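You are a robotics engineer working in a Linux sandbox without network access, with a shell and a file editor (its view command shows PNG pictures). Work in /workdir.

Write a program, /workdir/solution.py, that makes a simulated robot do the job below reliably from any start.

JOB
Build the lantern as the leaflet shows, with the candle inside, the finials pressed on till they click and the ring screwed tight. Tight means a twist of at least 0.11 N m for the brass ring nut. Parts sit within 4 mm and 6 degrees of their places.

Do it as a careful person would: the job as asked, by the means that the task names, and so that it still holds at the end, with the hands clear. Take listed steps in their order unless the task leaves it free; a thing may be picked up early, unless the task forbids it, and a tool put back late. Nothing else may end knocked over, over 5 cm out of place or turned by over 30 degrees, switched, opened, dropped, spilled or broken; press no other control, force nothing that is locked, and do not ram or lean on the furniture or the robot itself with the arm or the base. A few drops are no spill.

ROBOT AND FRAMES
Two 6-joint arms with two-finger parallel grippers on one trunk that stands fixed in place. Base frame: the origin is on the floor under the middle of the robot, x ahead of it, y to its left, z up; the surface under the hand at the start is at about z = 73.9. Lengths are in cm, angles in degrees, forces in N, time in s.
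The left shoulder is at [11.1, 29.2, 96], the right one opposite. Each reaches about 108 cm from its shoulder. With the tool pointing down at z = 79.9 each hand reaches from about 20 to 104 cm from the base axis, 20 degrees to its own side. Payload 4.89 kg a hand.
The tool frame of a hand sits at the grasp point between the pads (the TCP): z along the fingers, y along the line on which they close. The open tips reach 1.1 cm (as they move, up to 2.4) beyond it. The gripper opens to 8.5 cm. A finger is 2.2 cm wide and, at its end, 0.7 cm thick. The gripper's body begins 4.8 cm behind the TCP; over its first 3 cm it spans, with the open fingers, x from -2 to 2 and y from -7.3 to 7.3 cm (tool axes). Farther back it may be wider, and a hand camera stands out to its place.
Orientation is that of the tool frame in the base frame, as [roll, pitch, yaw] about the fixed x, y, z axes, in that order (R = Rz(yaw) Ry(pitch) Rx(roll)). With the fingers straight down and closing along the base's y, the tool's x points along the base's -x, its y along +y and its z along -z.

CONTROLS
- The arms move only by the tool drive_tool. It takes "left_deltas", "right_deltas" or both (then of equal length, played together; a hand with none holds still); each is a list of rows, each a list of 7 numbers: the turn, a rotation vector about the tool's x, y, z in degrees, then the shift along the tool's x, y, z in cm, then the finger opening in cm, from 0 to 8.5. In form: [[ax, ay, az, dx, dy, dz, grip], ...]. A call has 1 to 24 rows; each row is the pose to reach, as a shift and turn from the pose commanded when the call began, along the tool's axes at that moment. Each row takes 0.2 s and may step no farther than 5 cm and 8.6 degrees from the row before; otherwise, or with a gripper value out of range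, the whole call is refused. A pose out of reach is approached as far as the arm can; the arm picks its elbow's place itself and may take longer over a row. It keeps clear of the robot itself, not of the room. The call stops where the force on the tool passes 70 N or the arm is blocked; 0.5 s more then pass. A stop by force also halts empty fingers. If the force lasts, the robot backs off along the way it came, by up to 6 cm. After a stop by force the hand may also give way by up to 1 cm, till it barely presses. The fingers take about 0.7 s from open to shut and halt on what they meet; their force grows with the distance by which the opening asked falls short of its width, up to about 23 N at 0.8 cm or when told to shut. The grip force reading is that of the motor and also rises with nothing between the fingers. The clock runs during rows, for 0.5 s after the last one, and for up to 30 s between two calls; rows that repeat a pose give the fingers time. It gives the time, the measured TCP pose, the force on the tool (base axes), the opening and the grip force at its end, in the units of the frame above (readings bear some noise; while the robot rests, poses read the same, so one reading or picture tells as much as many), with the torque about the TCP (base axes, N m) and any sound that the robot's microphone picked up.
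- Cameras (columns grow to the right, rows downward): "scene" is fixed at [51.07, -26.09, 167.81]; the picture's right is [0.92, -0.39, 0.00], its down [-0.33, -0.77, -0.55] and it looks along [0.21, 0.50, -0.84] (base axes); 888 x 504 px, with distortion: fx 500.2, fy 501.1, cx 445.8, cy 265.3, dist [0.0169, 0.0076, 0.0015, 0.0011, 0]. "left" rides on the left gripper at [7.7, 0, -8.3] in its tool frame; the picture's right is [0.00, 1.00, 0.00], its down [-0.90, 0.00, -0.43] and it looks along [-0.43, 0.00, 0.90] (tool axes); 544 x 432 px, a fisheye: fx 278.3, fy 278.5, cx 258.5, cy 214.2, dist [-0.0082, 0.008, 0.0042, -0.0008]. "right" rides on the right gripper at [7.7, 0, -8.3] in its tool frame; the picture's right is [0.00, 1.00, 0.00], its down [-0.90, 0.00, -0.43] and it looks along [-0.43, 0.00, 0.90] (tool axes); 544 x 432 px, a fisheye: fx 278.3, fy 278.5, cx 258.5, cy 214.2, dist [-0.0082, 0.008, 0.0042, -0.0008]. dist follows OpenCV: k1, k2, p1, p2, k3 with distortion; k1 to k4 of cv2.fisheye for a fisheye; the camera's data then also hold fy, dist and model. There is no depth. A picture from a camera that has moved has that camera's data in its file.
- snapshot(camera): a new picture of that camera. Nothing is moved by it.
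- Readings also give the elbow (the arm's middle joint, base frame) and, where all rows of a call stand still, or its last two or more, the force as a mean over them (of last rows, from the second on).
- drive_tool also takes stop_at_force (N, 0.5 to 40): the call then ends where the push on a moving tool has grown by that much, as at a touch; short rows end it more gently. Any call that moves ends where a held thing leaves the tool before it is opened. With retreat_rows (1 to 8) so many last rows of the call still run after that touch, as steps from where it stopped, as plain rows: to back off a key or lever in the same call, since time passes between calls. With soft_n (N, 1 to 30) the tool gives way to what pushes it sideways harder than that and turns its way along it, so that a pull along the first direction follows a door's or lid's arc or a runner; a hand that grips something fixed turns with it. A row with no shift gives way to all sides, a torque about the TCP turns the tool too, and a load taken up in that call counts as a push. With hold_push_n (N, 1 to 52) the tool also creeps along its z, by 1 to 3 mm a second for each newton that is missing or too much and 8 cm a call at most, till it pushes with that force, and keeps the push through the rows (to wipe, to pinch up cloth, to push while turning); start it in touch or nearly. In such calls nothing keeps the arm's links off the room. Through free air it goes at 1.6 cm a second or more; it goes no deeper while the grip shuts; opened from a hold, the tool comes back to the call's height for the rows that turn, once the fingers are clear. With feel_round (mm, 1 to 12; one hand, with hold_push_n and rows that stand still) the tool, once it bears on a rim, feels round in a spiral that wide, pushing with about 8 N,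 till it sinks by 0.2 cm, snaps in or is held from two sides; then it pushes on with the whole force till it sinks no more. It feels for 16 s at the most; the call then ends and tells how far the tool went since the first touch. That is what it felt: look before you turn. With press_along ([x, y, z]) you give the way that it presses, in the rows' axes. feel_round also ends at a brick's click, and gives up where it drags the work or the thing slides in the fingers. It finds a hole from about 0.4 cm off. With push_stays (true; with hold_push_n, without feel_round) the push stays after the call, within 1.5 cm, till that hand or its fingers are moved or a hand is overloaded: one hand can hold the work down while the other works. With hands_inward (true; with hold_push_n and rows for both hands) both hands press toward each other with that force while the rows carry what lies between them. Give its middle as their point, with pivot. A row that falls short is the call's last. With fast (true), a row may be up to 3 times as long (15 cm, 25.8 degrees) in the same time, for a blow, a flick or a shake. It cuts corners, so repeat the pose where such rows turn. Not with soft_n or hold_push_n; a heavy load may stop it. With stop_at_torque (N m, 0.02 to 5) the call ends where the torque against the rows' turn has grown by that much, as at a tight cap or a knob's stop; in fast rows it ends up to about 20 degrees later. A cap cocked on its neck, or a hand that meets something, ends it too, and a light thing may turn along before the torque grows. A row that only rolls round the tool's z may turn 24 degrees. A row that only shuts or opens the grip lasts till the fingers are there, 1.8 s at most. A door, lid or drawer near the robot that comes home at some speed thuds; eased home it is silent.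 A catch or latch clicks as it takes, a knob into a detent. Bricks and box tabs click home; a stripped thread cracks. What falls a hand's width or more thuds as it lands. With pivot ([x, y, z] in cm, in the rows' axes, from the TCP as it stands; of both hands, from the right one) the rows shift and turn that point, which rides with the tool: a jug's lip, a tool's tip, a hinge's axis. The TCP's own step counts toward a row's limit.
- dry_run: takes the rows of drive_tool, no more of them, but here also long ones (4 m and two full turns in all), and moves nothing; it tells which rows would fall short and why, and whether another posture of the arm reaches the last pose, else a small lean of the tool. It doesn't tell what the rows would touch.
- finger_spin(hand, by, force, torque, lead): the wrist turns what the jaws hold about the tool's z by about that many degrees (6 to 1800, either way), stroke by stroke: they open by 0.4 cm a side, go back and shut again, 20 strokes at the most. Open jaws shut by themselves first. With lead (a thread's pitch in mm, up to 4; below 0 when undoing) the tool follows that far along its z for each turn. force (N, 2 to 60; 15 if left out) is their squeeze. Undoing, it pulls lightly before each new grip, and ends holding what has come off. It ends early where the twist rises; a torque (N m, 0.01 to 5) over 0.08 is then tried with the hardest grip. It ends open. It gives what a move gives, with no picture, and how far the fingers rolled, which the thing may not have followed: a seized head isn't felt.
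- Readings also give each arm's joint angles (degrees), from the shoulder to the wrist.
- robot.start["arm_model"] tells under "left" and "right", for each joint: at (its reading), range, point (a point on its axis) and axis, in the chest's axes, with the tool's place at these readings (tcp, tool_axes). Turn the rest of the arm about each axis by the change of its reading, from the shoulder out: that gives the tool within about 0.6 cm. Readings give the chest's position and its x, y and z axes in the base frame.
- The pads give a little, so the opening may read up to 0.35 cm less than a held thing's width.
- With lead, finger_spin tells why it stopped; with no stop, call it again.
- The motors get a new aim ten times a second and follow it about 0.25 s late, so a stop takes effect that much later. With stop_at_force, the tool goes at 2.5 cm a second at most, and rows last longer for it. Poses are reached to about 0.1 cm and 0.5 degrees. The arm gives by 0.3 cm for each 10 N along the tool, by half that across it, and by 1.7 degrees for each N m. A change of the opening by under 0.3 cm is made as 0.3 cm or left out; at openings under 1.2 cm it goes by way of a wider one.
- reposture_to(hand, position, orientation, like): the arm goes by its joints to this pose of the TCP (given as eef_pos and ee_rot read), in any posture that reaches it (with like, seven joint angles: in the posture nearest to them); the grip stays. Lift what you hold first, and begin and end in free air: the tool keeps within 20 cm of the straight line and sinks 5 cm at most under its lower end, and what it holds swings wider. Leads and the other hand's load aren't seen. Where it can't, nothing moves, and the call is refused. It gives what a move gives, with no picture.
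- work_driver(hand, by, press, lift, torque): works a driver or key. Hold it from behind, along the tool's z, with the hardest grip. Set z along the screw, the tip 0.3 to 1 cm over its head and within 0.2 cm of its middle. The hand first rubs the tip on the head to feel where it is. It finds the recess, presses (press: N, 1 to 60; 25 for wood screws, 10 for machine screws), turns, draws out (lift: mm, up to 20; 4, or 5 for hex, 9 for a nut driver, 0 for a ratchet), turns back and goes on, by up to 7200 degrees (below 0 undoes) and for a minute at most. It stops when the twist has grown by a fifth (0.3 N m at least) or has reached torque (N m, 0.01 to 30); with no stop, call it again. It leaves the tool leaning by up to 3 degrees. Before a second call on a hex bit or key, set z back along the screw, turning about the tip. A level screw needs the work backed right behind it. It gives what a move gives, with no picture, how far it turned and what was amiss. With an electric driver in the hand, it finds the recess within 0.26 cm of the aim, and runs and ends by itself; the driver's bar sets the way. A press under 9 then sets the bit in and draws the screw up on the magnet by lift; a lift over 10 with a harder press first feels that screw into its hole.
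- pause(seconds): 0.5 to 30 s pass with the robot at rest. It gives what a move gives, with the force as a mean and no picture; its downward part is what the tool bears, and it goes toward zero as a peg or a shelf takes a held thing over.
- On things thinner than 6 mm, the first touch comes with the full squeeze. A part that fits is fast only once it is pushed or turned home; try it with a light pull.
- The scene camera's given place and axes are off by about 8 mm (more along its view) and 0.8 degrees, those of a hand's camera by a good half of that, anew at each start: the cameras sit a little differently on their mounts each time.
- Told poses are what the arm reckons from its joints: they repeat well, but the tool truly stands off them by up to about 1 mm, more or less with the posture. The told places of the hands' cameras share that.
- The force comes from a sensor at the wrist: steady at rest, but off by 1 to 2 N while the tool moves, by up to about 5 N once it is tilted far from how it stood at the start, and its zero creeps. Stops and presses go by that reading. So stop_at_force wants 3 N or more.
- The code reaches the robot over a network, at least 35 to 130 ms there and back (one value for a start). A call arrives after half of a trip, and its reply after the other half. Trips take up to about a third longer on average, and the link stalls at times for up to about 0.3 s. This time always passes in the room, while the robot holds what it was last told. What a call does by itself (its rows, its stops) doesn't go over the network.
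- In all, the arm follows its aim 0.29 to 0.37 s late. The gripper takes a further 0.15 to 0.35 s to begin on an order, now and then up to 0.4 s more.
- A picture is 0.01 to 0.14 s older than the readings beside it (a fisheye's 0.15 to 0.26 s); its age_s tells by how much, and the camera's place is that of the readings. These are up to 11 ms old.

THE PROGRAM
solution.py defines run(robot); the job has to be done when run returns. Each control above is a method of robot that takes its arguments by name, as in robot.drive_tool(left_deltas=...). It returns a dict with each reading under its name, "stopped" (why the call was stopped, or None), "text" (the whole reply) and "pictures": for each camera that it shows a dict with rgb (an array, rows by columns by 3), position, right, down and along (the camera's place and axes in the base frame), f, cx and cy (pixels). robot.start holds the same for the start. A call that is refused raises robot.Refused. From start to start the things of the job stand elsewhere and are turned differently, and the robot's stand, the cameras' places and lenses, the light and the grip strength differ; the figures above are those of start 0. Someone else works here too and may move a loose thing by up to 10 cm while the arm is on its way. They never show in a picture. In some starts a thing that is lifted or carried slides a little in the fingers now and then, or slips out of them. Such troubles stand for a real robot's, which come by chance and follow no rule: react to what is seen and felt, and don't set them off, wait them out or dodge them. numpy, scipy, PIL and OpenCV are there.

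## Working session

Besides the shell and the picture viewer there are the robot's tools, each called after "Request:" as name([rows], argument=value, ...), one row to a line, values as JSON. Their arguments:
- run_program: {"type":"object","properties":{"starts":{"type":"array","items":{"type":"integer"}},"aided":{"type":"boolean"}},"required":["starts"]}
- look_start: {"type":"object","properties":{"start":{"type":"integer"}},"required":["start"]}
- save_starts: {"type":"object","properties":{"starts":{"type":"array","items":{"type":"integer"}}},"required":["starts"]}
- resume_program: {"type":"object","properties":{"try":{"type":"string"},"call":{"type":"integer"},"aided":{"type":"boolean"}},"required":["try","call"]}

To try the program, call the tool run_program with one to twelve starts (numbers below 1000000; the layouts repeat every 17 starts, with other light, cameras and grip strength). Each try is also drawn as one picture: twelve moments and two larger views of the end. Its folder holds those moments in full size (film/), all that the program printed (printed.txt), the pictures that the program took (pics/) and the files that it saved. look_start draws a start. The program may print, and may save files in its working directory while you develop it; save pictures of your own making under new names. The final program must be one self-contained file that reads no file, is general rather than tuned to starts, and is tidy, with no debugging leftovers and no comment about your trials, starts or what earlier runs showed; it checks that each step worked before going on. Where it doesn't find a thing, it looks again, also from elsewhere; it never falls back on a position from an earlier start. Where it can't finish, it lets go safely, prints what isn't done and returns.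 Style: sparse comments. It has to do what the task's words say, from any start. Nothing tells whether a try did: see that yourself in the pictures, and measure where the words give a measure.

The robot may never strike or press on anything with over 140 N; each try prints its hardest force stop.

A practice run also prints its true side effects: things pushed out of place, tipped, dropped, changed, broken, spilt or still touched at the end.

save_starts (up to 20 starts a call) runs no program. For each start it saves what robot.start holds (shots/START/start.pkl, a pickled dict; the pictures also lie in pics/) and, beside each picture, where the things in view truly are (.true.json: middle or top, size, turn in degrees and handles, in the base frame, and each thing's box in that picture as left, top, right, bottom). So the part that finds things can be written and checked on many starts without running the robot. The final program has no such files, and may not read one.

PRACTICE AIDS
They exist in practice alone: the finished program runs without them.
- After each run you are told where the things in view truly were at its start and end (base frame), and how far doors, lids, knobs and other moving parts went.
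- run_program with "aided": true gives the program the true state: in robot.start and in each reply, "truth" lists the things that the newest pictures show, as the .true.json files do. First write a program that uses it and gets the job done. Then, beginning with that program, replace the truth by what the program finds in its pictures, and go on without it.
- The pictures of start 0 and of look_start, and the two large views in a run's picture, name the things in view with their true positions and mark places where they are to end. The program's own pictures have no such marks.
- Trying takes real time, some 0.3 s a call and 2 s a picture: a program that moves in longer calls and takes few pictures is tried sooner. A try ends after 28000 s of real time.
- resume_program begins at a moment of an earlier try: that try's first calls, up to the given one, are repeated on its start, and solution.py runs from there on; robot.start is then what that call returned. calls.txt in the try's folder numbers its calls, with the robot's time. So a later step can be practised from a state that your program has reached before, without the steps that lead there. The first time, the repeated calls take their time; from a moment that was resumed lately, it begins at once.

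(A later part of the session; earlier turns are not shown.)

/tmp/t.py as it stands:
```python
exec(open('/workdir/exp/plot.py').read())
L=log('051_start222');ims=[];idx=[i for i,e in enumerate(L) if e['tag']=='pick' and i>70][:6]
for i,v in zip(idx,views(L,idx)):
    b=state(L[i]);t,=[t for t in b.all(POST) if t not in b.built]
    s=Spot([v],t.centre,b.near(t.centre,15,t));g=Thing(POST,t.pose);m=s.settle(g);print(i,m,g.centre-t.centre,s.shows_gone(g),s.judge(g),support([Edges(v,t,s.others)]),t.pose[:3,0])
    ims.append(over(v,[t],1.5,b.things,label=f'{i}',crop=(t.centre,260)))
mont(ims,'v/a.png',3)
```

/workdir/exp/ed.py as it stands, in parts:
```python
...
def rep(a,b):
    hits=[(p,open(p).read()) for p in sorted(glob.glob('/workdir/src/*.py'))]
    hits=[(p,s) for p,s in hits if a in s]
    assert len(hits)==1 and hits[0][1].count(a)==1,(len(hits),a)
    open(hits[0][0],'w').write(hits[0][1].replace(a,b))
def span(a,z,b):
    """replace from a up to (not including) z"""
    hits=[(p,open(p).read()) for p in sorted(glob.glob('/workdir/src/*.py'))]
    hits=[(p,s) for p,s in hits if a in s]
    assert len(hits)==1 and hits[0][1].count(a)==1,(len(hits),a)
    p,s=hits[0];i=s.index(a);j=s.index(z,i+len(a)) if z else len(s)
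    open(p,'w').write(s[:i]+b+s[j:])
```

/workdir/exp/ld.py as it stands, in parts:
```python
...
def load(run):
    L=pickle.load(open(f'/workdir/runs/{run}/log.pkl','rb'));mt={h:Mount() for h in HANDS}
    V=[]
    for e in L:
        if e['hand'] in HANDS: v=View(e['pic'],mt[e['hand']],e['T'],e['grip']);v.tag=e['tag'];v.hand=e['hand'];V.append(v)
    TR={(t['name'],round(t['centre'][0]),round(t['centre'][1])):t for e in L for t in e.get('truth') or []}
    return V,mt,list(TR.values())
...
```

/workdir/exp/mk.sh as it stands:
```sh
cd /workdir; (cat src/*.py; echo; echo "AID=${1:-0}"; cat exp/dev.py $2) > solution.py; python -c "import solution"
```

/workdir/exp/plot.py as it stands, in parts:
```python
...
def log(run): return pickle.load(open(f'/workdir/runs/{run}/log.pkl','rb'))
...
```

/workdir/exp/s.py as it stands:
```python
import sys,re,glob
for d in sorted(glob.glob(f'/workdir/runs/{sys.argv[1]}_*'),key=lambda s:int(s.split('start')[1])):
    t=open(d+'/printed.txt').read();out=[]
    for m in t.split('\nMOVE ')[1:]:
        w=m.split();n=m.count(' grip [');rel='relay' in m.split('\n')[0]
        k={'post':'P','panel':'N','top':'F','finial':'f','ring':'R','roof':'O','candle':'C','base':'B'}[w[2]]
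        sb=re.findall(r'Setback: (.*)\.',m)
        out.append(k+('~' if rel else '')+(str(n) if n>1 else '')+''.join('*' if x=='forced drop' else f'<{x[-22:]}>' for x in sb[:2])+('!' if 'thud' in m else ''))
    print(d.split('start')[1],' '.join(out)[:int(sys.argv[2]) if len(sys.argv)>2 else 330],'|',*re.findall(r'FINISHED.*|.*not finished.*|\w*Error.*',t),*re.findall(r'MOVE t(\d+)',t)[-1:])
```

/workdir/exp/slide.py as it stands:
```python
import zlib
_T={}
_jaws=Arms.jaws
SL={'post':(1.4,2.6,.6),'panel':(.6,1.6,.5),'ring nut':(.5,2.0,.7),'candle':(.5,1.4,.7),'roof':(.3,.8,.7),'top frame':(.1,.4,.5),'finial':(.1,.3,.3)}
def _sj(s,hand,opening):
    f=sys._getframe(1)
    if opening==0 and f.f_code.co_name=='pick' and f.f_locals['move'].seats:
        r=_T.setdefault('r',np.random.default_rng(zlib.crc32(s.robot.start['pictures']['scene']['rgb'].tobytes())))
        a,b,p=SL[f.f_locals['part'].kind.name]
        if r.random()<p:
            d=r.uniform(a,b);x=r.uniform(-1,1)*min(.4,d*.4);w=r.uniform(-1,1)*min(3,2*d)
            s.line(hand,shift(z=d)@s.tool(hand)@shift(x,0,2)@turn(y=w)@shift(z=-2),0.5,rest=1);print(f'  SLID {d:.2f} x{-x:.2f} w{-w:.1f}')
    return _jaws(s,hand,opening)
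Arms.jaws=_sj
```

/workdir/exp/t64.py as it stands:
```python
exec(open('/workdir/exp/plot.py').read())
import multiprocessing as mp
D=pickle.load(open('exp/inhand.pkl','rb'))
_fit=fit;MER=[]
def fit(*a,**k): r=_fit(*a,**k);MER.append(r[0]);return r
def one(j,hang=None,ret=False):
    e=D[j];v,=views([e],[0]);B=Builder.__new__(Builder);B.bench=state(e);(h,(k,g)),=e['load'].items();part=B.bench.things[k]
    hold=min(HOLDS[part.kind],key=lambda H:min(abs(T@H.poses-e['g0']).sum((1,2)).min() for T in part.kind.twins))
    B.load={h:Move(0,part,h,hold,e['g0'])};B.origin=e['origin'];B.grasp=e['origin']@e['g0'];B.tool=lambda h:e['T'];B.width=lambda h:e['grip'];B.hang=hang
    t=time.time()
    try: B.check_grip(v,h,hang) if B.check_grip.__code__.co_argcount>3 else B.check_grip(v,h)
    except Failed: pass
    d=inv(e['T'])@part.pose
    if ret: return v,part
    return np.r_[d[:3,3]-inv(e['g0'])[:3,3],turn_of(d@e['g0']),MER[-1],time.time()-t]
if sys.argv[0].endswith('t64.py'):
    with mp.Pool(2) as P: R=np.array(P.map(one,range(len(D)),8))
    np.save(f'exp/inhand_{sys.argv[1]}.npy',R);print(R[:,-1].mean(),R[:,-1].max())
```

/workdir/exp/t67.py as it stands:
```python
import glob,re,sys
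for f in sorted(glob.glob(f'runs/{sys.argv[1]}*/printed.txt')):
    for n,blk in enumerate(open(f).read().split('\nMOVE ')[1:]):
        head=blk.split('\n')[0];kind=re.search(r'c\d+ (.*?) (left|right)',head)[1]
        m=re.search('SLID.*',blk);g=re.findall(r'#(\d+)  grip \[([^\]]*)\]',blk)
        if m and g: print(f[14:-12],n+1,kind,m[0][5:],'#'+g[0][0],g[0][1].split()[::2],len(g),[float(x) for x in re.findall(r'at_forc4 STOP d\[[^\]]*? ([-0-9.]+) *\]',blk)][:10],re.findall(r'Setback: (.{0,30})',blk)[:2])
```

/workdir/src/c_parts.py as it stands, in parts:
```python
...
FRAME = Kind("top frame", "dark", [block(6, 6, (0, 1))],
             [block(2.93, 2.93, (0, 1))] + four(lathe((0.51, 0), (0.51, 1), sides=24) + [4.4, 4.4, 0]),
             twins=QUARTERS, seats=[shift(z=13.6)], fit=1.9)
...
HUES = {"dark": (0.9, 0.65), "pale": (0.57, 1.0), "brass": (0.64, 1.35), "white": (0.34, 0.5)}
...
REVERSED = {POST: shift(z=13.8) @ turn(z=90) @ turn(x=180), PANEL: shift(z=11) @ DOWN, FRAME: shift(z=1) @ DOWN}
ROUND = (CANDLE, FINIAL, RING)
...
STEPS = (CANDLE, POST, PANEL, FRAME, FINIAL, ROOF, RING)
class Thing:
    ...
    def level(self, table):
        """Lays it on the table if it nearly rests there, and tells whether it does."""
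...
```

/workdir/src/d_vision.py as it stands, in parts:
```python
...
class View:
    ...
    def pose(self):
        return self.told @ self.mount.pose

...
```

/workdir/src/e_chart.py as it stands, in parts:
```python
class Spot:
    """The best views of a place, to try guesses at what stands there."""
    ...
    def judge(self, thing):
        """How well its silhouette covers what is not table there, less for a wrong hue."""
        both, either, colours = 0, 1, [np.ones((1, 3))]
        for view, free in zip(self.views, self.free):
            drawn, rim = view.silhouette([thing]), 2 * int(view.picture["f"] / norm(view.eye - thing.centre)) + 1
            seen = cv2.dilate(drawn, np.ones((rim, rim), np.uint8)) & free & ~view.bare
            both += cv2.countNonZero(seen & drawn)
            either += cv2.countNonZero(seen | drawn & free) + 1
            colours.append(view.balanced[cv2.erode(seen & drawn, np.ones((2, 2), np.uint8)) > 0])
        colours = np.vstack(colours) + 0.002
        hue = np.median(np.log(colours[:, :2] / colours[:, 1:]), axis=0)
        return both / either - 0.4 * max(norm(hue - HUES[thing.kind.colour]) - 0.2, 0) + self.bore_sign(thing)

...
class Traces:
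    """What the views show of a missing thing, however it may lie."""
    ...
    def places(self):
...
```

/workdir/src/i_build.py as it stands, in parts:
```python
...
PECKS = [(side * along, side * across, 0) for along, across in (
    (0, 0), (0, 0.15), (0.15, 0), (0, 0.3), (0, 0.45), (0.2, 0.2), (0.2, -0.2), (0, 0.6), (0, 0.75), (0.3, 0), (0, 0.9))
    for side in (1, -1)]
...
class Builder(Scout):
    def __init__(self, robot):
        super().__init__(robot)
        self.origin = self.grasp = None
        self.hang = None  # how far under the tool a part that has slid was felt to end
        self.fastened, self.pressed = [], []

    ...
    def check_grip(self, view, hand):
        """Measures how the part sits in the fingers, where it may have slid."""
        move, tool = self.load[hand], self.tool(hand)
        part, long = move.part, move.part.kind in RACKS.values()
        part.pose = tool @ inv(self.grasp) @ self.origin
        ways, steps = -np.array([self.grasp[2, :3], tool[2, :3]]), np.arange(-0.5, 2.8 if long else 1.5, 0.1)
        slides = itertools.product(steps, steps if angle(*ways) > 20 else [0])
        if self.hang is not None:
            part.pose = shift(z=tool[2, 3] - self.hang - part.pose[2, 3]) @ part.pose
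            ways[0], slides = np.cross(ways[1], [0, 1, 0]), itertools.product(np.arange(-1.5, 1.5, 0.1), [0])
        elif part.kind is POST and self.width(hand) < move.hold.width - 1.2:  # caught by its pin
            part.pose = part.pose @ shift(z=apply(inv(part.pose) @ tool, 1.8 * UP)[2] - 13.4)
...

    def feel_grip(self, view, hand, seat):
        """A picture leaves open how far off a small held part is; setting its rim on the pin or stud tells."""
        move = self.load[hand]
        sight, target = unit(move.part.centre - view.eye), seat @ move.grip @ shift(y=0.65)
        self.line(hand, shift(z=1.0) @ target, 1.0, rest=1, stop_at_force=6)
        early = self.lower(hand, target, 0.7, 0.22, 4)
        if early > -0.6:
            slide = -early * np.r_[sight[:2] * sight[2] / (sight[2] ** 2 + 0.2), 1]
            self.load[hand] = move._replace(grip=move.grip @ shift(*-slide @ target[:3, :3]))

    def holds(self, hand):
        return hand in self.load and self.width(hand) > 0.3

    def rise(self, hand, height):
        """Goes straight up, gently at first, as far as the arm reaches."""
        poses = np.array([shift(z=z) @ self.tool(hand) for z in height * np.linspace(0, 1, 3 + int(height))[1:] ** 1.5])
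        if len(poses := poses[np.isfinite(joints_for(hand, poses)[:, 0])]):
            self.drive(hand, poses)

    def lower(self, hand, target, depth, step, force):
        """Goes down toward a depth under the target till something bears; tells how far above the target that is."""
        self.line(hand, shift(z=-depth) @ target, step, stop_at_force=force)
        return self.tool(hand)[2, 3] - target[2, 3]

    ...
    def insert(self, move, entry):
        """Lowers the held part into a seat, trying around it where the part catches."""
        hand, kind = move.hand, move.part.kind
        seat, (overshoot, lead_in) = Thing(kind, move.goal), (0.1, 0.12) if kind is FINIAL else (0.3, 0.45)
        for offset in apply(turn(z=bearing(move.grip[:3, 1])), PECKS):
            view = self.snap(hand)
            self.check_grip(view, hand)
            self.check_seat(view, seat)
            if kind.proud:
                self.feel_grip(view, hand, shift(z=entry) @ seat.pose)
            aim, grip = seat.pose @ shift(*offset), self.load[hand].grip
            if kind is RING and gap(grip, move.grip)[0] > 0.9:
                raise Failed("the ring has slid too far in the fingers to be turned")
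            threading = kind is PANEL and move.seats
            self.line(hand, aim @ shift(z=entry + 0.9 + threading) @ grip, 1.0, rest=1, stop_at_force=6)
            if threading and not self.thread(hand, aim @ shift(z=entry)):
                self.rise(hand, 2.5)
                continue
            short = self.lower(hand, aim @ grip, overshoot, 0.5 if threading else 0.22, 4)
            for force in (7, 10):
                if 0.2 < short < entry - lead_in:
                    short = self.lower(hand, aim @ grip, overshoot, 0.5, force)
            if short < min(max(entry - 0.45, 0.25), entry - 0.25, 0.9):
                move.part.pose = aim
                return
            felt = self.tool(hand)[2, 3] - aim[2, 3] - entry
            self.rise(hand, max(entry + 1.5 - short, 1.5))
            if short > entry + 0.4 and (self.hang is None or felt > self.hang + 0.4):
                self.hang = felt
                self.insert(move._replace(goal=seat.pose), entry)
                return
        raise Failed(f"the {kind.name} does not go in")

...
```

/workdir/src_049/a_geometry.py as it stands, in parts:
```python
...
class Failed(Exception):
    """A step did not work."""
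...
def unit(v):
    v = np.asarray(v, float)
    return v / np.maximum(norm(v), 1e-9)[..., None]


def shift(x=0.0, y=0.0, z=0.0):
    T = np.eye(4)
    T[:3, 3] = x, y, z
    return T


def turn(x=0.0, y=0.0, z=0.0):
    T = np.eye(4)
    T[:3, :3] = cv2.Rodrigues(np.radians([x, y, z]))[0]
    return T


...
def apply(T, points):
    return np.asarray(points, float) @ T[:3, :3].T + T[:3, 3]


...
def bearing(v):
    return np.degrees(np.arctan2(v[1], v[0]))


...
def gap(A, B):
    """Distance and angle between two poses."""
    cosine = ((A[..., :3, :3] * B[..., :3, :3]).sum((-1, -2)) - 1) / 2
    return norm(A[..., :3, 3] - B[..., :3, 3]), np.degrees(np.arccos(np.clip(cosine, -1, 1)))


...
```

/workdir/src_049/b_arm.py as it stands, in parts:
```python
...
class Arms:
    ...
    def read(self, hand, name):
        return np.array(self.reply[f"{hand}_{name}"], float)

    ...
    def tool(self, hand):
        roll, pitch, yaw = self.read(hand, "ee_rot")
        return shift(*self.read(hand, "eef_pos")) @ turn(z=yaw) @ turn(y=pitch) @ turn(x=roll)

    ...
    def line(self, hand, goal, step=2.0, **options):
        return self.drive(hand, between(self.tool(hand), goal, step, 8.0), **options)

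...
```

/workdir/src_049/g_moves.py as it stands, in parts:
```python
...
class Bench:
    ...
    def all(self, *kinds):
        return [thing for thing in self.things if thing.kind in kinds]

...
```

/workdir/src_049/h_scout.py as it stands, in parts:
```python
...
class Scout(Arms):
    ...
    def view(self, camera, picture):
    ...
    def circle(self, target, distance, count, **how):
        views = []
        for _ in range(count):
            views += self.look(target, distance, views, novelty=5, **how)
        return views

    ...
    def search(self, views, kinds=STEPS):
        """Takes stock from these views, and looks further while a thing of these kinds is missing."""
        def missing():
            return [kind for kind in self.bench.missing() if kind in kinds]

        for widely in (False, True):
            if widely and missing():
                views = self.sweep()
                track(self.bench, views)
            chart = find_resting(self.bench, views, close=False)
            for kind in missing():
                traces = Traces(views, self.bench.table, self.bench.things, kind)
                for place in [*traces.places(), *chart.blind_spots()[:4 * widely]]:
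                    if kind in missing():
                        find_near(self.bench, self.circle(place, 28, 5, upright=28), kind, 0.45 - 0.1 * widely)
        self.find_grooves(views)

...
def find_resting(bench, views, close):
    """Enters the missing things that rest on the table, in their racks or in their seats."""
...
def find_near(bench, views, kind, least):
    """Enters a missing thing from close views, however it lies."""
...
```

View /workdir/v/a.png

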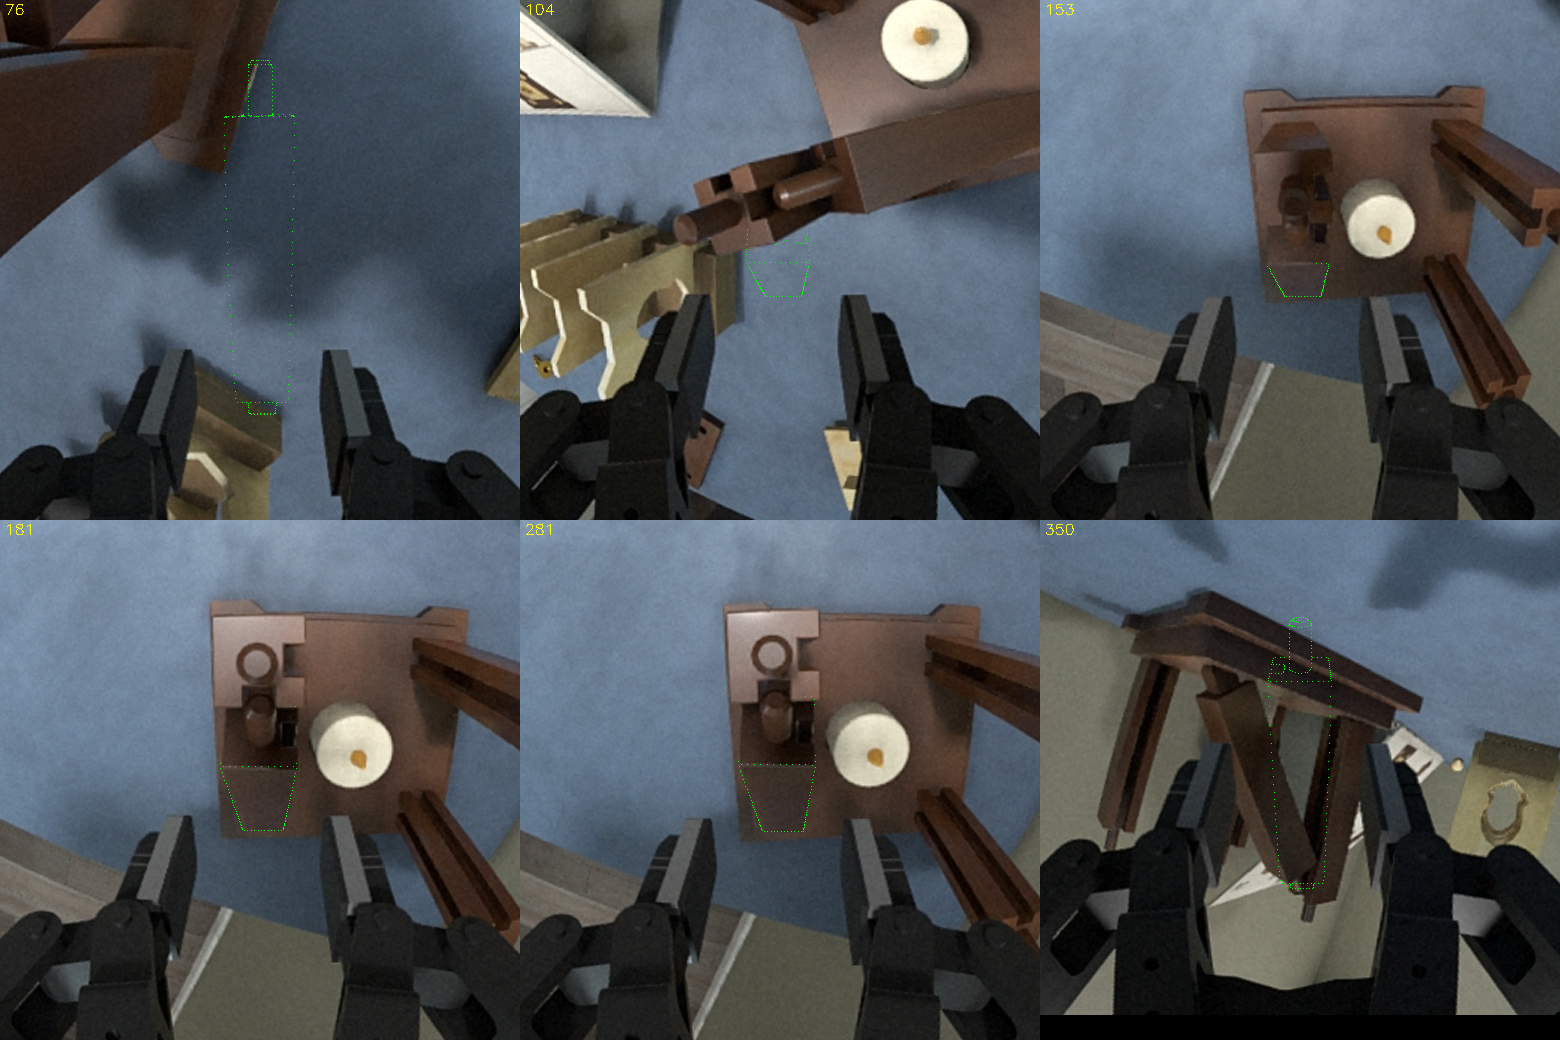

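```bash
cd /workdir && sed -n 1,123p src/h_scout.py; grep -n "^def track" -A110 src/h_scout.py | cut -d- -f2-
```

```text
# ---------------------------------------------------------------- finding things

class Lost(Failed):
    """A thing is not where it was."""


class Scout(Arms):
    """Moves the arms about and keeps track of what is on the table."""

    def __init__(self, robot):
        super().__init__(robot)
        self.mounts = collections.defaultdict(Mount)
        self.load, self.grooved = {}, set()
        self.take_up(Table([self.view(*item) for item in robot.start["pictures"].items()], TABLE_HEIGHT), [], doubt=12)

    def take_up(self, table, things, doubt=0.0):
        """Works at this table from now on. Its walls are at least as far off as the arms stand out."""
        table.doubt = max(min(self.body(hand).at(AS_IS).clearance(table.walls(3), doubt)[0] for hand in HANDS), 0)
        self.bench, self.parked = Bench(table, things), set()

    def view(self, camera, picture):
        if camera in HANDS:
            return View(picture, self.mounts[camera], self.tool(camera), self.width(camera))
        view = View(picture, self.mounts[camera])
        for hand in HANDS:
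            body = self.body(hand)
            for pose, half, pad in zip(body.poses, body.halves, body.pads):
                view.mark(view.open_area, apply(pose, block(*half + pad)), 0)
        return view

    def snap(self, hand):
        return self.view(hand, self.robot.snapshot(camera=hand)["pictures"][hand])

    def body(self, hand, pad=0.0):
        return whole_arm(hand, self.joints(hand), self.carried(hand), pad)

    def carried(self, hand):
        width = round(self.width(hand), 1)
        if move := self.load.get(hand):
            return fingers(width, width).boxes + move.part.kind.shape.boxes.at(inv(move.grip), 0.6)
        return fingers(width, self.grip[hand]).boxes

    def space(self, hand):
        clutter = self.bench.clutter(*[move.part for move in self.load.values()])
        return Space(hand, self.bench.table, clutter + self.body(OTHER[hand], ELBOW_ROOM))

    def travel(self, hand, q, rest=0):
        if np.isnan(q).any():
            raise Blocked(f"the {hand} arm does not reach")
        self.parked.discard(hand)
        self.follow(hand, self.space(hand).route(self.joints(hand), q, self.carried(hand)), rest)

    def park(self, hand):
        """Takes an arm out of the other one's way, if it has a way there."""
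        if hand not in self.parked:
            with contextlib.suppress(Blocked):
                self.travel(hand, self.bench.home[hand])
                self.parked.add(hand)

    def go(self, hand, pose):
        self.park(OTHER[hand])
        self.travel(hand, joints_for(hand, pose), rest=1)

    def look(self, target, distance, earlier=(), hands=HANDS, novelty=3.0, upright=18.0):
        """A list with a view of the target, unlike the earlier ones, if a hand can take one."""
        sight = unit([-0.15, 0, 1])
        poses = aimed(LEANINGS, LENS + distance * sight, target)
        cost = (angle(poses[:, :3, :3] @ sight, -UP) / upright) ** 2
        cost[poses[:, 2, 3] < self.bench.table.height + 14] = np.inf
        for view in earlier:
            cost += novelty * (np.exp(-(gap(poses, view.tool)[1] / 45) ** 2)
                               + np.exp(-(angle(poses[:, 2, :3], view.tool[2, :3]) / 25) ** 2) / 2)
        empty = [hand for hand in hands if hand not in self.load]
        for hand in sorted(empty, key=lambda h: span(h, shift(*target)) + 12 * (h in self.parked)):
            self.park(OTHER[hand])
            q = joints_for(hand, poses)
            free = self.space(hand).best(q, cost + effort(q, self.joints(hand)) + strain(q), OPEN_HAND)
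            for best in itertools.islice(free, 3):
                with contextlib.suppress(Blocked):
                    self.travel(hand, q[best], rest=1)
                    if self.grip[hand] < WIDE_OPEN:
                        self.jaws(hand, WIDE_OPEN)
                    return [self.snap(hand)]
        return []

    def circle(self, target, distance, count, **how):
        views = []
        for _ in range(count):
            views += self.look(target, distance, views, novelty=5, **how)
        return views

    def sweep(self, earlier=()):
        """Views of the whole table, each hand taking its own side."""
        table, views = self.bench.table, []
        stations = (14, -3), (36, -3), (36, -1), (14, -1), (14, 1), (36, 1), (36, 3), (14, 3)
        for hand, (depth, side) in itertools.product(HANDS[::-1], stations):
            place = table.pose @ shift(depth - table.half[0], 0.24 * side * table.half[1])
            if hand == min(HANDS, key=lambda h: span(h, place)):
                views += self.look(place[:3, 3], 40, [*earlier, *views[-3:]], [hand], novelty=2)
        return views

    def survey(self):
        """Finds the large things, and by them the table's height and how the cameras sit; then the rest."""
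        views = []
        for _ in range(3):
            views += self.sweep(views)
            table, groups = find_large(views)
            self.take_up(table, [], doubt=2)
            if len(groups) == len(LARGE):
                break
        marks = [group[0].pose for group in groups if group[0].kind in (BASE, FRAME, POST_RACK)] or [table.pose]
        for hand in HANDS:
            mark = min(marks, key=lambda pose: span(hand, pose))
            views += self.circle(mark[:3, 3] + 2 * UP, 28.5, 4, hands=[hand])
        table, groups = find_large(views)
        if all(group[0].kind is not BASE for group in groups):
            raise Failed("the base is not in sight")
        things = calibrate(views, table, groups, [self.mounts[hand] for hand in HANDS])
        self.take_up(Table(views, table.height), things)
        self.search(views)

203:def track(bench, views):
    """Follows the lantern and the racks, and strikes out the parts that the views show to be gone."""
    for group in bench.groups():
        first, others = group[0], [thing for thing in bench.things if thing not in group]
        spot = Spot(views, first.centre, others)
        if spot.shows_gone(first):
            for guess in Chart(views, bench.table, others).guesses(first.kind)[:1]:
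                for thing in group[::-1]:
                    thing.pose = guess.pose @ inv(first.pose) @ thing.pose
                fit(spot.views, [first], [sliding(*group)], bench.things, (12, 8, 6, 4), rough=True)
                turn_to_fit(spot.views, group, bench.things)
        if len(spot.views) > 1:
            fit(spot.views, group, [sliding(*group)], bench.things, (8, 6, 4, 3), rough=True)
            fit(spot.views, group, [sliding(*group)], bench.things, (3, 2))
    for thing in bench.all(*STEPS):
        if Spot(views, thing.centre, [other for other in bench.things if other is not thing]).shows_gone(thing):
            bench.strike(thing)


def find_resting(bench, views, close):
    """Enters the missing things that rest on the table, in their racks or in their seats."""
    for kind in bench.missing():
        seats = [bench.base.pose @ seat for seat in bench.seats(kind) if kind is bench.step() is not RING]
        for count, slot in enumerate(seats + bench.free_slots(kind)):
            thing = Thing(kind, slot)
            play = Play([thing], [0.2, 0.2, 0, 2, 2, 3], slot)
            merit = Spot(views, thing.centre, bench.things).rate(thing, play, (3, 2))
            if merit > 0.55 and kind in bench.missing():
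                bench.things.append(thing)
                if count < len(seats):
                    thing.pose = slot
                    bench.built.append(thing)
    chart, tried = Chart(views, bench.table, bench.things), []
    while bench.missing() and (patches := [patch for patch in chart.patches() if patch[0] not in tried]):
        tried += [window for window, _ in patches]
        found = [Spot(views, middle + UP, bench.things).identify(chart, window, bench.missing())
                 for window, middle in patches]
        for merit, thing in sorted(found, key=lambda pair: -pair[0]):
            likely = thing and merit > (0.48 if close else 0.52 + thing.upset) + 0.045 * min(thing.kind.shape.radius, 6)
            if likely and thing.kind in bench.missing():
                bench.things.append(thing)
                chart.explain(thing)
    return chart


def find_near(bench, views, kind, least):
    """Enters a missing thing from close views, however it lies."""
    find_resting(bench, views, close=kind in ROUND)
    if kind in bench.missing():
        find_fallen(bench, views, kind, least)
    if kind in bench.missing() and kind not in ROUND:
        find_resting(bench, views, close=True)


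def find_fallen(bench, views, kind, least):
    """Enters a missing thing that lies on or leans against others."""
    traces = Traces(views, bench.table, bench.things, kind)
    if thing := max([(least, None), *map(traces.best, traces.places())], key=lambda pair: pair[0])[1]:
        if kind is FRAME and thing.pose[2, 2] < 0:
            thing.pose = thing.pose @ REVERSED[FRAME]
        thing.level(bench.table)
        bench.things.append(thing)
```

```bash
cd /workdir && cat > /tmp/e5.py <<'E'
exec(open('/workdir/exp/ed.py').read())
rep('''        move, tool = self.load[hand], self.tool(hand)
        part, long =''','''        move, tool = self.load[hand], view.tool
        part, long =''')
span('    def feel_grip(self','    def holds(self','''    def feel_grip(self, view, hand, mouth):
        """A picture leaves open how far off a held part is; setting it on the rim of its seat tells."""
        move = self.load[hand]
        target, depth = mouth @ move.grip @ shift(y=0.65), min(move.part.kind.fit - 0.2, 1.3)
        self.line(hand, shift(z=1.0) @ target, 1.0, rest=1, stop_at_force=6)
        if self.lower(hand, target, depth, 0.22, 4) > 0.1 - depth:
            self.hang = self.tool(hand)[2, 3] - mouth[2, 3]
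            self.check_grip(view, hand)
        self.rise(hand, 1)

''')
rep("self.hang = None  # how far under the tool a part that has slid was felt to end","self.hang = None  # how far under the tool the held part was felt to end")
rep("for offset in apply(turn(z=bearing(move.grip[:3, 1])), PECKS):","for count, offset in enumerate(apply(turn(z=bearing(move.grip[:3, 1])), PECKS)):")
rep('''            if kind.proud:
''','''            if self.hang is None and (count or kind.proud or gap(self.load[hand].grip, move.grip)[0] > 0.6):
''')
span('            felt = self.tool(hand)[2, 3] - aim[2, 3] - entry','        raise Failed(f"the {kind.name} does not go in")','''            if short > entry + 0.3:
                self.hang = None
            self.rise(hand, max(entry + 1.5 - short, 1.5))
''')
rep('''        for widely in (False, True):
''','''        doubtful = []
        for widely in (False, True):
''')
rep('''                        find_near(self.bench, self.circle(place, 28, 5, upright=28), kind, 0.45 - 0.1 * widely)
''','''                        doubtful += find_near(self.bench, self.circle(place, 28, 5, upright=28), kind)
                        strike_gone(self.bench, views, kind)
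        for merit, thing in sorted(doubtful, key=lambda pair: -pair[0]):
            if merit > 0.33 and thing.kind in missing():
                self.bench.things.append(thing)
                strike_gone(self.bench, views, thing.kind)
''')
rep('''    for thing in bench.all(*STEPS):
        if Spot(views''','''    strike_gone(bench, views, *STEPS)


def strike_gone(bench, views, *kinds):
    for thing in bench.all(*kinds):
        if Spot(views''')
import re
p='/workdir/src/h_scout.py';s=open(p).read();s=s[:s.index('def find_near(')]+'''def find_near(bench, views, kind):
    """Enters a missing thing from close views, however it lies; gives the finds too doubtful for that, with merits."""
    find_resting(bench, views, close=kind in ROUND)
    if kind not in bench.missing():
        return []
    traces = Traces(views, bench.table, bench.things, kind)
    found = sorted(map(traces.best, traces.places()), key=lambda pair: -pair[0])
    for _, thing in found:
        if kind is FRAME and thing.pose[2, 2] < 0:
            thing.pose = thing.pose @ REVERSED[FRAME]
        thing.level(bench.table)
    if found and found[0][0] > 0.45:
        bench.things.append(found.pop(0)[1])
    elif kind not in ROUND:
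        find_resting(bench, views, close=True)
    return found
''';open(p,'w').write(s)
rep("both, either, colours = 0, 1, [np.ones((1, 3))]","both, either, hues = 0.6, 1, [[HUES[thing.kind.colour]]]")
span("            colours.append(view.balanced[cv2","        return both / either - 0.4",'''            colours = view.balanced[cv2.erode(seen & drawn, np.ones((2, 2), np.uint8)) > 0] + 0.002
            hues.append(np.log(colours[:, :2] / colours[:, 1:]))
        hue = np.median(np.vstack(hues), axis=0)
''')
E
cat exp/ed.py; python /tmp/e5.py; python exp/lint.py; cat > exp/t68.py <<'E'
exec(open('/workdir/exp/t64.py').read())
import re
R=[]
for j,e in enumerate(D):
    (h,(k,g)),=e['load'].items()
    if e['things'][k][0]!='finial': continue
    m=re.search(rf"#{e['i']}  grip .*\n.*\n.*at_forc4 STOP d\[[^\]]*? ([-0-9.]+) *\]",open(f"runs/{e['run']}/printed.txt").read())
    if not m: print('none',e['run'],e['i']);continue
    early=float(m[1])-.7;v,p=one(j,None,True);P=p.pose;sight=unit(p.centre-v.eye)
    want=P[:3,3]-early*np.r_[sight[:2]*sight[2]/(sight[2]**2+.2),1]
    v,p=one(j,v.tool[2,3]-want[2],True);d=p.pose[:3,3]-want;a=unit(sight*[1,1,0])
    R.append((early,d@a,d[2],(want-P[:3,3])@a,sight[2]))
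    if abs(d@a)>.12: print(j,e['run'],e['i'],e['n'],np.round(R[-1],2))
R=np.array(R);print(len(R),R.mean(0),R.std(0),np.polyfit(R[:,0],R[:,1]+R[:,3],1),np.polyfit(R[:,0],R[:,3],1))
E
python exp/t68.py
```

```text
import glob
def rep(a,b):
    hits=[(p,open(p).read()) for p in sorted(glob.glob('/workdir/src/*.py'))]
    hits=[(p,s) for p,s in hits if a in s]
    assert len(hits)==1 and hits[0][1].count(a)==1,(len(hits),a)
    open(hits[0][0],'w').write(hits[0][1].replace(a,b))
def span(a,z,b):
    """replace from a up to (not including) z"""
    hits=[(p,open(p).read()) for p in sorted(glob.glob('/workdir/src/*.py'))]
    hits=[(p,s) for p,s in hits if a in s]
    assert len(hits)==1 and hits[0][1].count(a)==1,(len(hits),a)
    p,s=hits[0];i=s.index(a);j=s.index(z,i+len(a)) if z else len(s)
    open(p,'w').write(s[:i]+b+s[j:])
2151 lines; 0 over 120; max 120
286 039_start110 57 1 [-0.22  0.3   0.01  0.22  0.34]
482 041_start44 150 1 [ 0.1   0.19 -0.    0.1  -0.39]
616 044_start202 58 1 [ 0.09  0.12  0.02  0.09 -0.4 ]
665 044_start205 59 1 [ 0.23  0.16  0.03  0.23 -0.4 ]
1023 049_start225 83 1 [ 0.21  0.19  0.01  0.21 -0.4 ]
1230 050_start225 78 1 [ 0.21  0.17  0.02  0.21 -0.41]
273 [ 0.15 -0.    0.02  0.09 -0.76] [0.11 0.04 0.02 0.06 0.14] [0.46 0.02] [0.53 0.01]
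```

```bash
cd /workdir && cat > /tmp/e6.py <<'E'
exec(open('/workdir/exp/ed.py').read())
rep('''            self.check_grip(view, hand)
        self.rise(hand, 1)
''','''            self.check_grip(view, hand)
        else:
            self.rise(hand, depth + 1)
''')
E
python /tmp/e6.py; sed -i "s/'ring nut':(.5,2.0,.7)/'ring nut':(1.0,2.0,.6)/" exp/slide.py; python /tmp/t.py; sh exp/mk.sh 0 exp/slide.py
```

```text
76 0.0 [ 0.07  0.   -0.  ] True 0.00018805829807240246 0.13107485082542397 [-0.  0. -1.]
104 0.0 [-0.09  0.07 -0.  ] True 0.03712507074136955 0.09463702878461747 [-0.5  -0.76 -0.4 ]
153 0.23982022013847296 [-0.02 -0.35  0.  ] False 0.08571428571428572 0.36149442821407635 [ 0.96 -0.29  0.04]
181 0.44003800287106076 [-0.02 -0.01 -0.  ] False 0.3 0.5716830470398302 [ 0.97 -0.25  0.01]
281 0.5183011874627094 [0.01 0.01 0.  ] False 0.3 0.6418612837805415 [ 0.96 -0.27  0.03]
350 0.26923672088708833 [ 0.32 -0.    0.  ] False 0.375122795156146 0.21983539518494882 [ 0.82  0.23 -0.53]
```

Request:
run_program(starts=[222,227,229,230,231], aided=true)

```text
start 222: the program ran to its end; ended at 2853 s after 1369 calls; force stops 0; side effects: none; picture: runs/052_start222/film.png
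truly, at the start (base frame, cm): lantern base middle [77.5, -45.3, 75.9], turned -127.0 degrees; grooved post middle [99.1, -17.8, 82.4], turned -127.0 degrees; lantern panel middle [68.7, -53.7, 80.8], turned -36.0 degrees; grooved post middle [95.8, -22.2, 82.4], turned 53.0 degrees; lantern panel middle [66.0, -57.5, 80.8], turned -36.0 degrees; grooved post middle [92.4, -26.7, 82.4], turned -37.0 degrees; lantern panel middle [63.3, -61.2, 80.8], turned -36.0 degrees; grooved post middle [89.0, -31.2, 82.4], turned 143.0 degrees; lantern panel middle [60.6, -64.9, 80.8], turned -36.0 degrees; battery candle middle [99.3, -2.0, 77.5], turned 102.0 degrees; top frame middle [50.1, -49.0, 75.2], turned -53.0 degrees; lantern roof middle [42.9, -69.8, 77.8], turned 164.0 degrees; pointed finial middle [66.8, -39.5, 75.6], turned -133.0 degrees; pointed finial middle [88.5, -15.5, 75.6], turned 135.0 degrees; pointed finial middle [82.0, -27.1, 75.6], turned 96.0 degrees; pointed finial middle [92.3, -37.5, 75.6], turned -128.0 degrees
truly, at the end (base frame, cm): lantern base middle [65.3, -85.4, 75.9], turned 167.0 degrees; grooved post middle [60.0, -88.7, 83.0], turned -13.0 degrees; lantern panel middle [73.7, -90.5, 76.3], turned 169.0 degrees; grooved post middle [62.0, -80.1, 83.0], turned -103.0 degrees; lantern panel middle [66.3, -80.8, 82.6], turned 172.0 degrees; grooved post middle [68.5, -90.7, 83.0], turned 78.0 degrees; lantern panel middle [63.2, -61.2, 80.8], turned -37.0 degrees; grooved post middle [75.7, -15.7, 75.8], turned -3.0 degrees; lantern panel middle [60.6, -65.0, 80.8], turned -36.0 degrees; battery candle middle [65.2, -85.4, 78.5], turned 155.0 degrees; top frame middle [50.1, -49.0, 75.2], turned -53.0 degrees; lantern roof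 middle [42.9, -69.8, 77.8], turned 164.0 degrees; pointed finial middle [66.8, -39.5, 75.6], turned -133.0 degrees; pointed finial middle [88.5, -15.5, 75.6], turned 135.0 degrees; pointed finial middle [82.0, -27.1, 75.6], turned 96.0 degrees; pointed finial middle [92.4, -37.6, 75.6], turned -110.0 degrees

start 227: the program ran to its end; ended at 1220 s after 567 calls; force stops 0; side effects: none; picture: runs/052_start227/film.png
truly, at the start (base frame, cm): lantern base middle [82.4, 22.1, 74.7], turned -85.0 degrees; grooved post middle [83.3, 52.3, 81.2], turned -74.0 degrees; lantern panel middle [90.9, -6.3, 79.6], turned 9.0 degrees; grooved post middle [84.9, 46.9, 81.2], turned 106.0 degrees; lantern panel middle [91.6, -10.8, 79.6], turned 9.0 degrees; grooved post middle [86.4, 41.5, 81.2], turned 16.0 degrees; lantern panel middle [92.2, -15.4, 79.6], turned 9.0 degrees; grooved post middle [88.0, 36.2, 81.2], turned -164.0 degrees; lantern panel middle [92.9, -19.9, 79.6], turned 9.0 degrees; battery candle middle [72.4, 37.8, 76.3], turned 177.0 degrees; top frame middle [83.6, 3.6, 74.0], turned 10.0 degrees; lantern roof middle [91.9, -29.8, 76.5], turned -58.0 degrees; pointed finial middle [90.7, 61.4, 74.3], turned -119.0 degrees; pointed finial middle [64.7, 55.7, 74.3], turned -170.0 degrees; pointed finial middle [72.6, 31.9, 74.3], turned -169.0 degrees; pointed finial middle [74.2, 4.4, 74.3], turned -16.0 degrees
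truly, at the end (base frame, cm): lantern base middle [78.1, -6.8, 74.7], turned -172.0 degrees; grooved post middle [83.1, -10.6, 81.8], turned 99.0 degrees; lantern panel middle [73.7, -7.5, 81.4], turned 97.0 degrees; grooved post middle [74.3, -11.8, 81.8], turned 7.0 degrees; lantern panel middle [77.5, -2.4, 81.4], turned 7.0 degrees; grooved post middle [73.1, -3.1, 81.8], turned -80.0 degrees; lantern panel middle [78.8, -11.2, 81.4], turned 8.0 degrees; grooved post middle [81.8, -1.9, 81.8], turned -172.0 degrees; lantern panel middle [82.5, -6.3, 81.4], turned -83.0 degrees; battery candle middle [78.0, -6.8, 77.3], turned 99.0 degrees; top frame middle [78.1, -6.9, 87.6], turned 7.0 degrees; lantern roof middle [78.1, -6.9, 90.3], turned 8.0 degrees; pointed finial middle [81.8, -1.9, 89.5], turned 120.0 degrees; pointed finial middle [73.1, -3.1, 89.5], turned 169.0 degrees; pointed finial middle [83.1, -10.6, 89.5], turned -113.0 degrees; pointed finial middle [74.3, -11.8, 89.5], turned -132.0 degrees

start 229: the program ran to its end; ended at 1140 s after 499 calls; force stops 0; side effects: none; picture: runs/052_start229/film.png
truly, at the start (base frame, cm): lantern base middle [76.7, 6.0, 74.5], turned -67.0 degrees; grooved post middle [90.9, 38.8, 81.0], turned -96.0 degrees; lantern panel middle [87.5, -17.3, 79.4], turned -11.0 degrees; grooved post middle [90.3, 33.3, 81.0], turned 84.0 degrees; lantern panel middle [86.6, -21.8, 79.4], turned -11.0 degrees; grooved post middle [89.7, 27.7, 81.0], turned -6.0 degrees; lantern panel middle [85.8, -26.3, 79.4], turned -11.0 degrees; grooved post middle [89.2, 22.1, 81.0], turned 174.0 degrees; lantern panel middle [84.9, -30.8, 79.4], turned -11.0 degrees; battery candle middle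 [63.7, 21.6, 76.1], turned 60.0 degrees; top frame middle [73.6, -12.8, 73.8], turned 88.0 degrees; lantern roof middle [72.6, -34.7, 76.4], turned 69.0 degrees; pointed finial middle [64.1, 30.2, 74.1], turned 162.0 degrees; pointed finial middle [76.1, 29.3, 74.1], turned 16.0 degrees; pointed finial middle [76.7, 38.2, 74.1], turned 45.0 degrees; pointed finial middle [91.1, 6.2, 74.1], turned -62.0 degrees
truly, at the end (base frame, cm): lantern base middle [73.0, 4.8, 74.5], turned 41.0 degrees; grooved post middle [66.8, 5.3, 81.6], turned -49.0 degrees; grooved post middle [79.2, 4.4, 81.6], turned 131.0 degrees; lantern panel middle [75.9, 1.5, 81.2], turned 41.0 degrees; lantern panel middle [69.7, 2.0, 81.2], turned -49.0 degrees; grooved post middle [72.5, -1.4, 81.6], turned 40.0 degrees; lantern panel middle [76.4, 7.7, 81.2], turned -50.0 degrees; battery candle middle [73.0, 4.8, 77.1], turned 119.0 degrees; top frame middle [73.0, 4.9, 87.4], turned -140.0 degrees; lantern roof middle [73.0, 4.9, 90.2], turned 39.0 degrees; pointed finial middle [73.5, 11.1, 89.3], turned 79.0 degrees; pointed finial middle [79.2, 4.4, 89.3], turned 107.0 degrees; pointed finial middle [66.8, 5.3, 89.3], turned 150.0 degrees; pointed finial middle [72.5, -1.4, 89.3], turned 152.0 degrees; brass ring nut middle [73.0, 4.9, 94.5], turned 89.0 degrees

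start 230: the program ran to its end; ended at 1554 s after 734 calls; force stops 0; side effects: none; picture: runs/052_start230/film.png
truly, at the start (base frame, cm): lantern base middle [87.1, 0.4, 74.5], turned -96.0 degrees; grooved post middle [96.8, 31.8, 81.0], turned -107.0 degrees; lantern panel middle [88.8, -16.3, 79.4], turned -12.0 degrees; grooved post middle [95.2, 26.4, 81.0], turned 73.0 degrees; lantern panel middle [87.9, -20.8, 79.4], turned -12.0 degrees; grooved post middle [93.5, 21.1, 81.0], turned -17.0 degrees; lantern panel middle [86.9, -25.3, 79.4], turned -12.0 degrees; grooved post middle [91.9, 15.7, 81.0], turned 163.0 degrees; lantern panel middle [86.0, -29.8, 79.4], turned -12.0 degrees; battery candle middle [66.9, 9.5, 76.1], turned -1.0 degrees; top frame middle [67.2, -6.0, 73.8], turned 104.0 degrees; lantern roof middle [68.2, -25.6, 76.3], turned 128.0 degrees; pointed finial middle [81.1, 34.8, 74.1], turned 168.0 degrees; pointed finial middle [88.7, 45.8, 74.1], turned -93.0 degrees; pointed finial middle [91.6, 39.9, 74.1], turned -132.0 degrees; pointed finial middle [77.1, 10.4, 74.1], turned 110.0 degrees
truly, at the end (base frame, cm): lantern base middle [75.0, -3.8, 74.5], turned 38.0 degrees; grooved post middle [68.8, -3.1, 81.6], turned -52.0 degrees; lantern panel middle [78.4, -1.1, 81.2], turned -52.0 degrees; grooved post middle [74.2, -10.0, 81.6], turned 40.0 degrees; lantern panel middle [71.5, -6.5, 81.2], turned -52.0 degrees; grooved post middle [75.7, 2.5, 81.6], turned -142.0 degrees; lantern panel middle [72.2, -0.4, 81.2], turned 38.0 degrees; grooved post middle [81.1, -4.5, 81.6], turned 128.0 degrees; lantern panel middle [77.7, -7.2, 81.2], turned 39.0 degrees; battery candle middle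 [75.0, -3.7, 77.1], turned -90.0 degrees; top frame middle [75.0, -3.8, 87.4], turned -142.0 degrees; lantern roof middle [69.4, 16.7, 75.9], turned 78.0 degrees; pointed finial middle [75.7, 2.5, 89.2], turned -146.0 degrees; pointed finial middle [68.8, -3.1, 89.2], turned 102.0 degrees; pointed finial middle [74.2, -10.0, 89.2], turned 113.0 degrees; pointed finial middle [81.1, -4.5, 89.2], turned 104.0 degrees

start 231: the program ran to its end; ended at 1041 s after 472 calls; force stops 0; side effects: none; picture: runs/052_start231/film.png
truly, at the start (base frame, cm): lantern base middle [85.6, 7.9, 76.1], turned 98.0 degrees; grooved post middle [86.7, 42.6, 82.6], turned -76.0 degrees; lantern panel middle [91.0, -7.3, 81.0], turned 33.0 degrees; grooved post middle [88.1, 37.2, 82.6], turned 104.0 degrees; lantern panel middle [93.6, -11.1, 81.0], turned 33.0 degrees; grooved post middle [89.5, 31.8, 82.6], turned 14.0 degrees; lantern panel middle [96.1, -15.0, 81.0], turned 33.0 degrees; grooved post middle [90.9, 26.4, 82.6], turned -166.0 degrees; lantern panel middle [98.6, -18.9, 81.0], turned 33.0 degrees; battery candle middle [64.4, 13.3, 77.7], turned 151.0 degrees; top frame middle [69.6, -12.7, 75.4], turned 175.0 degrees; lantern roof middle [67.9, -33.4, 77.9], turned 25.0 degrees; pointed finial middle [66.5, 25.8, 75.7], turned 24.0 degrees; pointed finial middle [79.9, 19.4, 75.7], turned 99.0 degrees; pointed finial middle [72.1, -0.7, 75.7], turned 177.0 degrees; pointed finial middle [67.0, -0.2, 75.7], turned 96.0 degrees
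truly, at the end (base frame, cm): lantern base middle [71.2, -14.7, 76.1], turned 2.0 degrees; grooved post middle [75.7, -18.9, 83.2], turned 93.0 degrees; lantern panel middle [75.6, -14.5, 82.8], turned -89.0 degrees; grooved post middle [66.9, -19.2, 83.2], turned 2.0 degrees; lantern panel middle [71.3, -19.1, 82.8], turned -179.0 degrees; grooved post middle [66.7, -10.4, 83.2], turned -88.0 degrees; lantern panel middle [71.0, -10.2, 82.8], turned -179.0 degrees; lantern panel middle [66.8, -14.8, 82.8], turned 91.0 degrees; battery candle middle [71.3, -14.7, 78.7], turned 105.0 degrees; top frame middle [71.2, -14.7, 89.0], turned -88.0 degrees; lantern roof middle [71.1, -14.7, 91.7], turned 3.0 degrees; pointed finial middle [66.7, -10.4, 90.8], turned 102.0 degrees; pointed finial middle [75.7, -18.9, 90.8], turned 174.0 degrees; pointed finial middle [75.5, -10.1, 90.8], turned 144.0 degrees; pointed finial middle [66.9, -19.2, 90.8], turned 97.0 degrees; brass ring nut middle [71.1, -14.7, 96.0], turned 122.0 degrees
```

```bash
cd /workdir && python exp/s.py 052 500; python exp/t67.py 052 | grep -v " 1 \[.*\] \[\]$"
```

```text
222 B~ C P3 P2 P2 P2 N17 N N<ped out of the fingers> P~<ped out of the fingers> P~ P~ P~ P~ P~ P~ P~ P~ P~ P~ P~ P~ P~ P~ P~ P~ P~ P~ P~ P~ P~ P~ P~ P~ P~ P~ P~ P~ P~ P~ P~ P~ P~ P~ P~ P~ P~ P~ P~ P~ P~ P~ P~ P~ P~ P~ P~ P~ P~ P~ P~ P~ P~ P~ P~<ped out of the fingers> P~ P~ P~ P~ P~ P~ P~ P~ P~ P~ P~ P~ P~ P~<ped out of the fingers><e brought to its place> P~ P~ P~ P~ P~ P~<ped out of the fingers><e brought to its place> P~ P~ P~ P~ P~ P~ P~ P~ P~ P~ | FINISHED ['1 x post to place'] 2849.4 2828
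227 F~ B~ C2 P2 P8 P2 P11 N N2 N2 N F f2 f2 f~ f2 f~ f2 O R~ R2<e fingers to be turned> R2 | FINISHED [] 1216.4 986
229 B~ C P8 P P P2 N2 N3 N N F f~ f2 f3 f~ f2 f~ f2 O R~ R2 | FINISHED [] 1131.9 898
230 F~ B~ C P23<he post does not go in><eft arm does not reach> P P P<st is not where it was> P2 N N2 N2 N F f2 f2 f2 f2 O R~ R2<e fingers to be turned> R2<e fingers to be turned><e brought to its place> R<ut is not where it was> R~<ut is not where it was> R~ | FINISHED ['1 x ring nut to place'] 1549.2 1506
231 F~ B~ C P P2 P P9 N N N2 N F f2 f2 f2 f~ f2 O R~ R2 | FINISHED [] 1035.1 811
222 7 panel 0.82 x0.15 w1.3 #32 ['-0.', '1.'] 16 [0.75, 1.07, 1.34, 1.6, 1.02, 1.3, 1.31, 1.21, 0.94, 1.04] []
227 5 post 2.02 x0.01 w-2.3 #26 ['0.03', '2.06'] 7 [1.09, 1.61, 1.58, 1.53, 1.53, 1.55, 1.55, 0.25] []
227 7 post 2.39 x-0.20 w2.4 #38 ['-0.03', '1.88'] 10 [1.61, 1.57, 1.57, 1.61, 1.59, 1.56, 1.58, 1.59, 1.58, 1.58] []
227 21 ring nut 1.01 x0.29 w-1.8 #90 ['0.05', '1.42'] 1 [1.28] ['the ring has slid too far in t']
229 3 post 1.90 x0.14 w-2.0 #24 ['0.06', '2.17'] 7 [0.87, 1.57, 1.64, 1.62, 1.63, 1.67, 1.67, 0.38] []
229 8 panel 1.50 x-0.03 w2.5 #45 ['-0.03', '1.2'] 2 [1.56, 1.69, 0.38] []
230 4 post 2.56 x0.31 w0.0 #23 ['0.03', '-0.49'] 22 [4.72, 1.03, 1.62, 1.62, 1.62, 1.63, 1.63, 1.62, 1.59, 1.61] ['the post does not go in.', 'the left arm does not reach.']
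230 20 ring nut 1.87 x-0.07 w0.3 #103 ['0.1', '1.44'] 1 [1.02, 2.14] ['the ring has slid too far in t']
230 21 ring nut 1.79 x-0.27 w2.8 #115 ['-0.01', '-0.2'] 1 [2.2, 5.55] ['the ring has slid too far in t', 'no ring nut is found that can ']
231 7 post 1.61 x0.04 w2.3 #32 ['0.02', '1.32'] 8 [1.31, 1.59, 1.55, 1.58, 1.57, 1.61, 1.6, 1.57, 0.34] []
```

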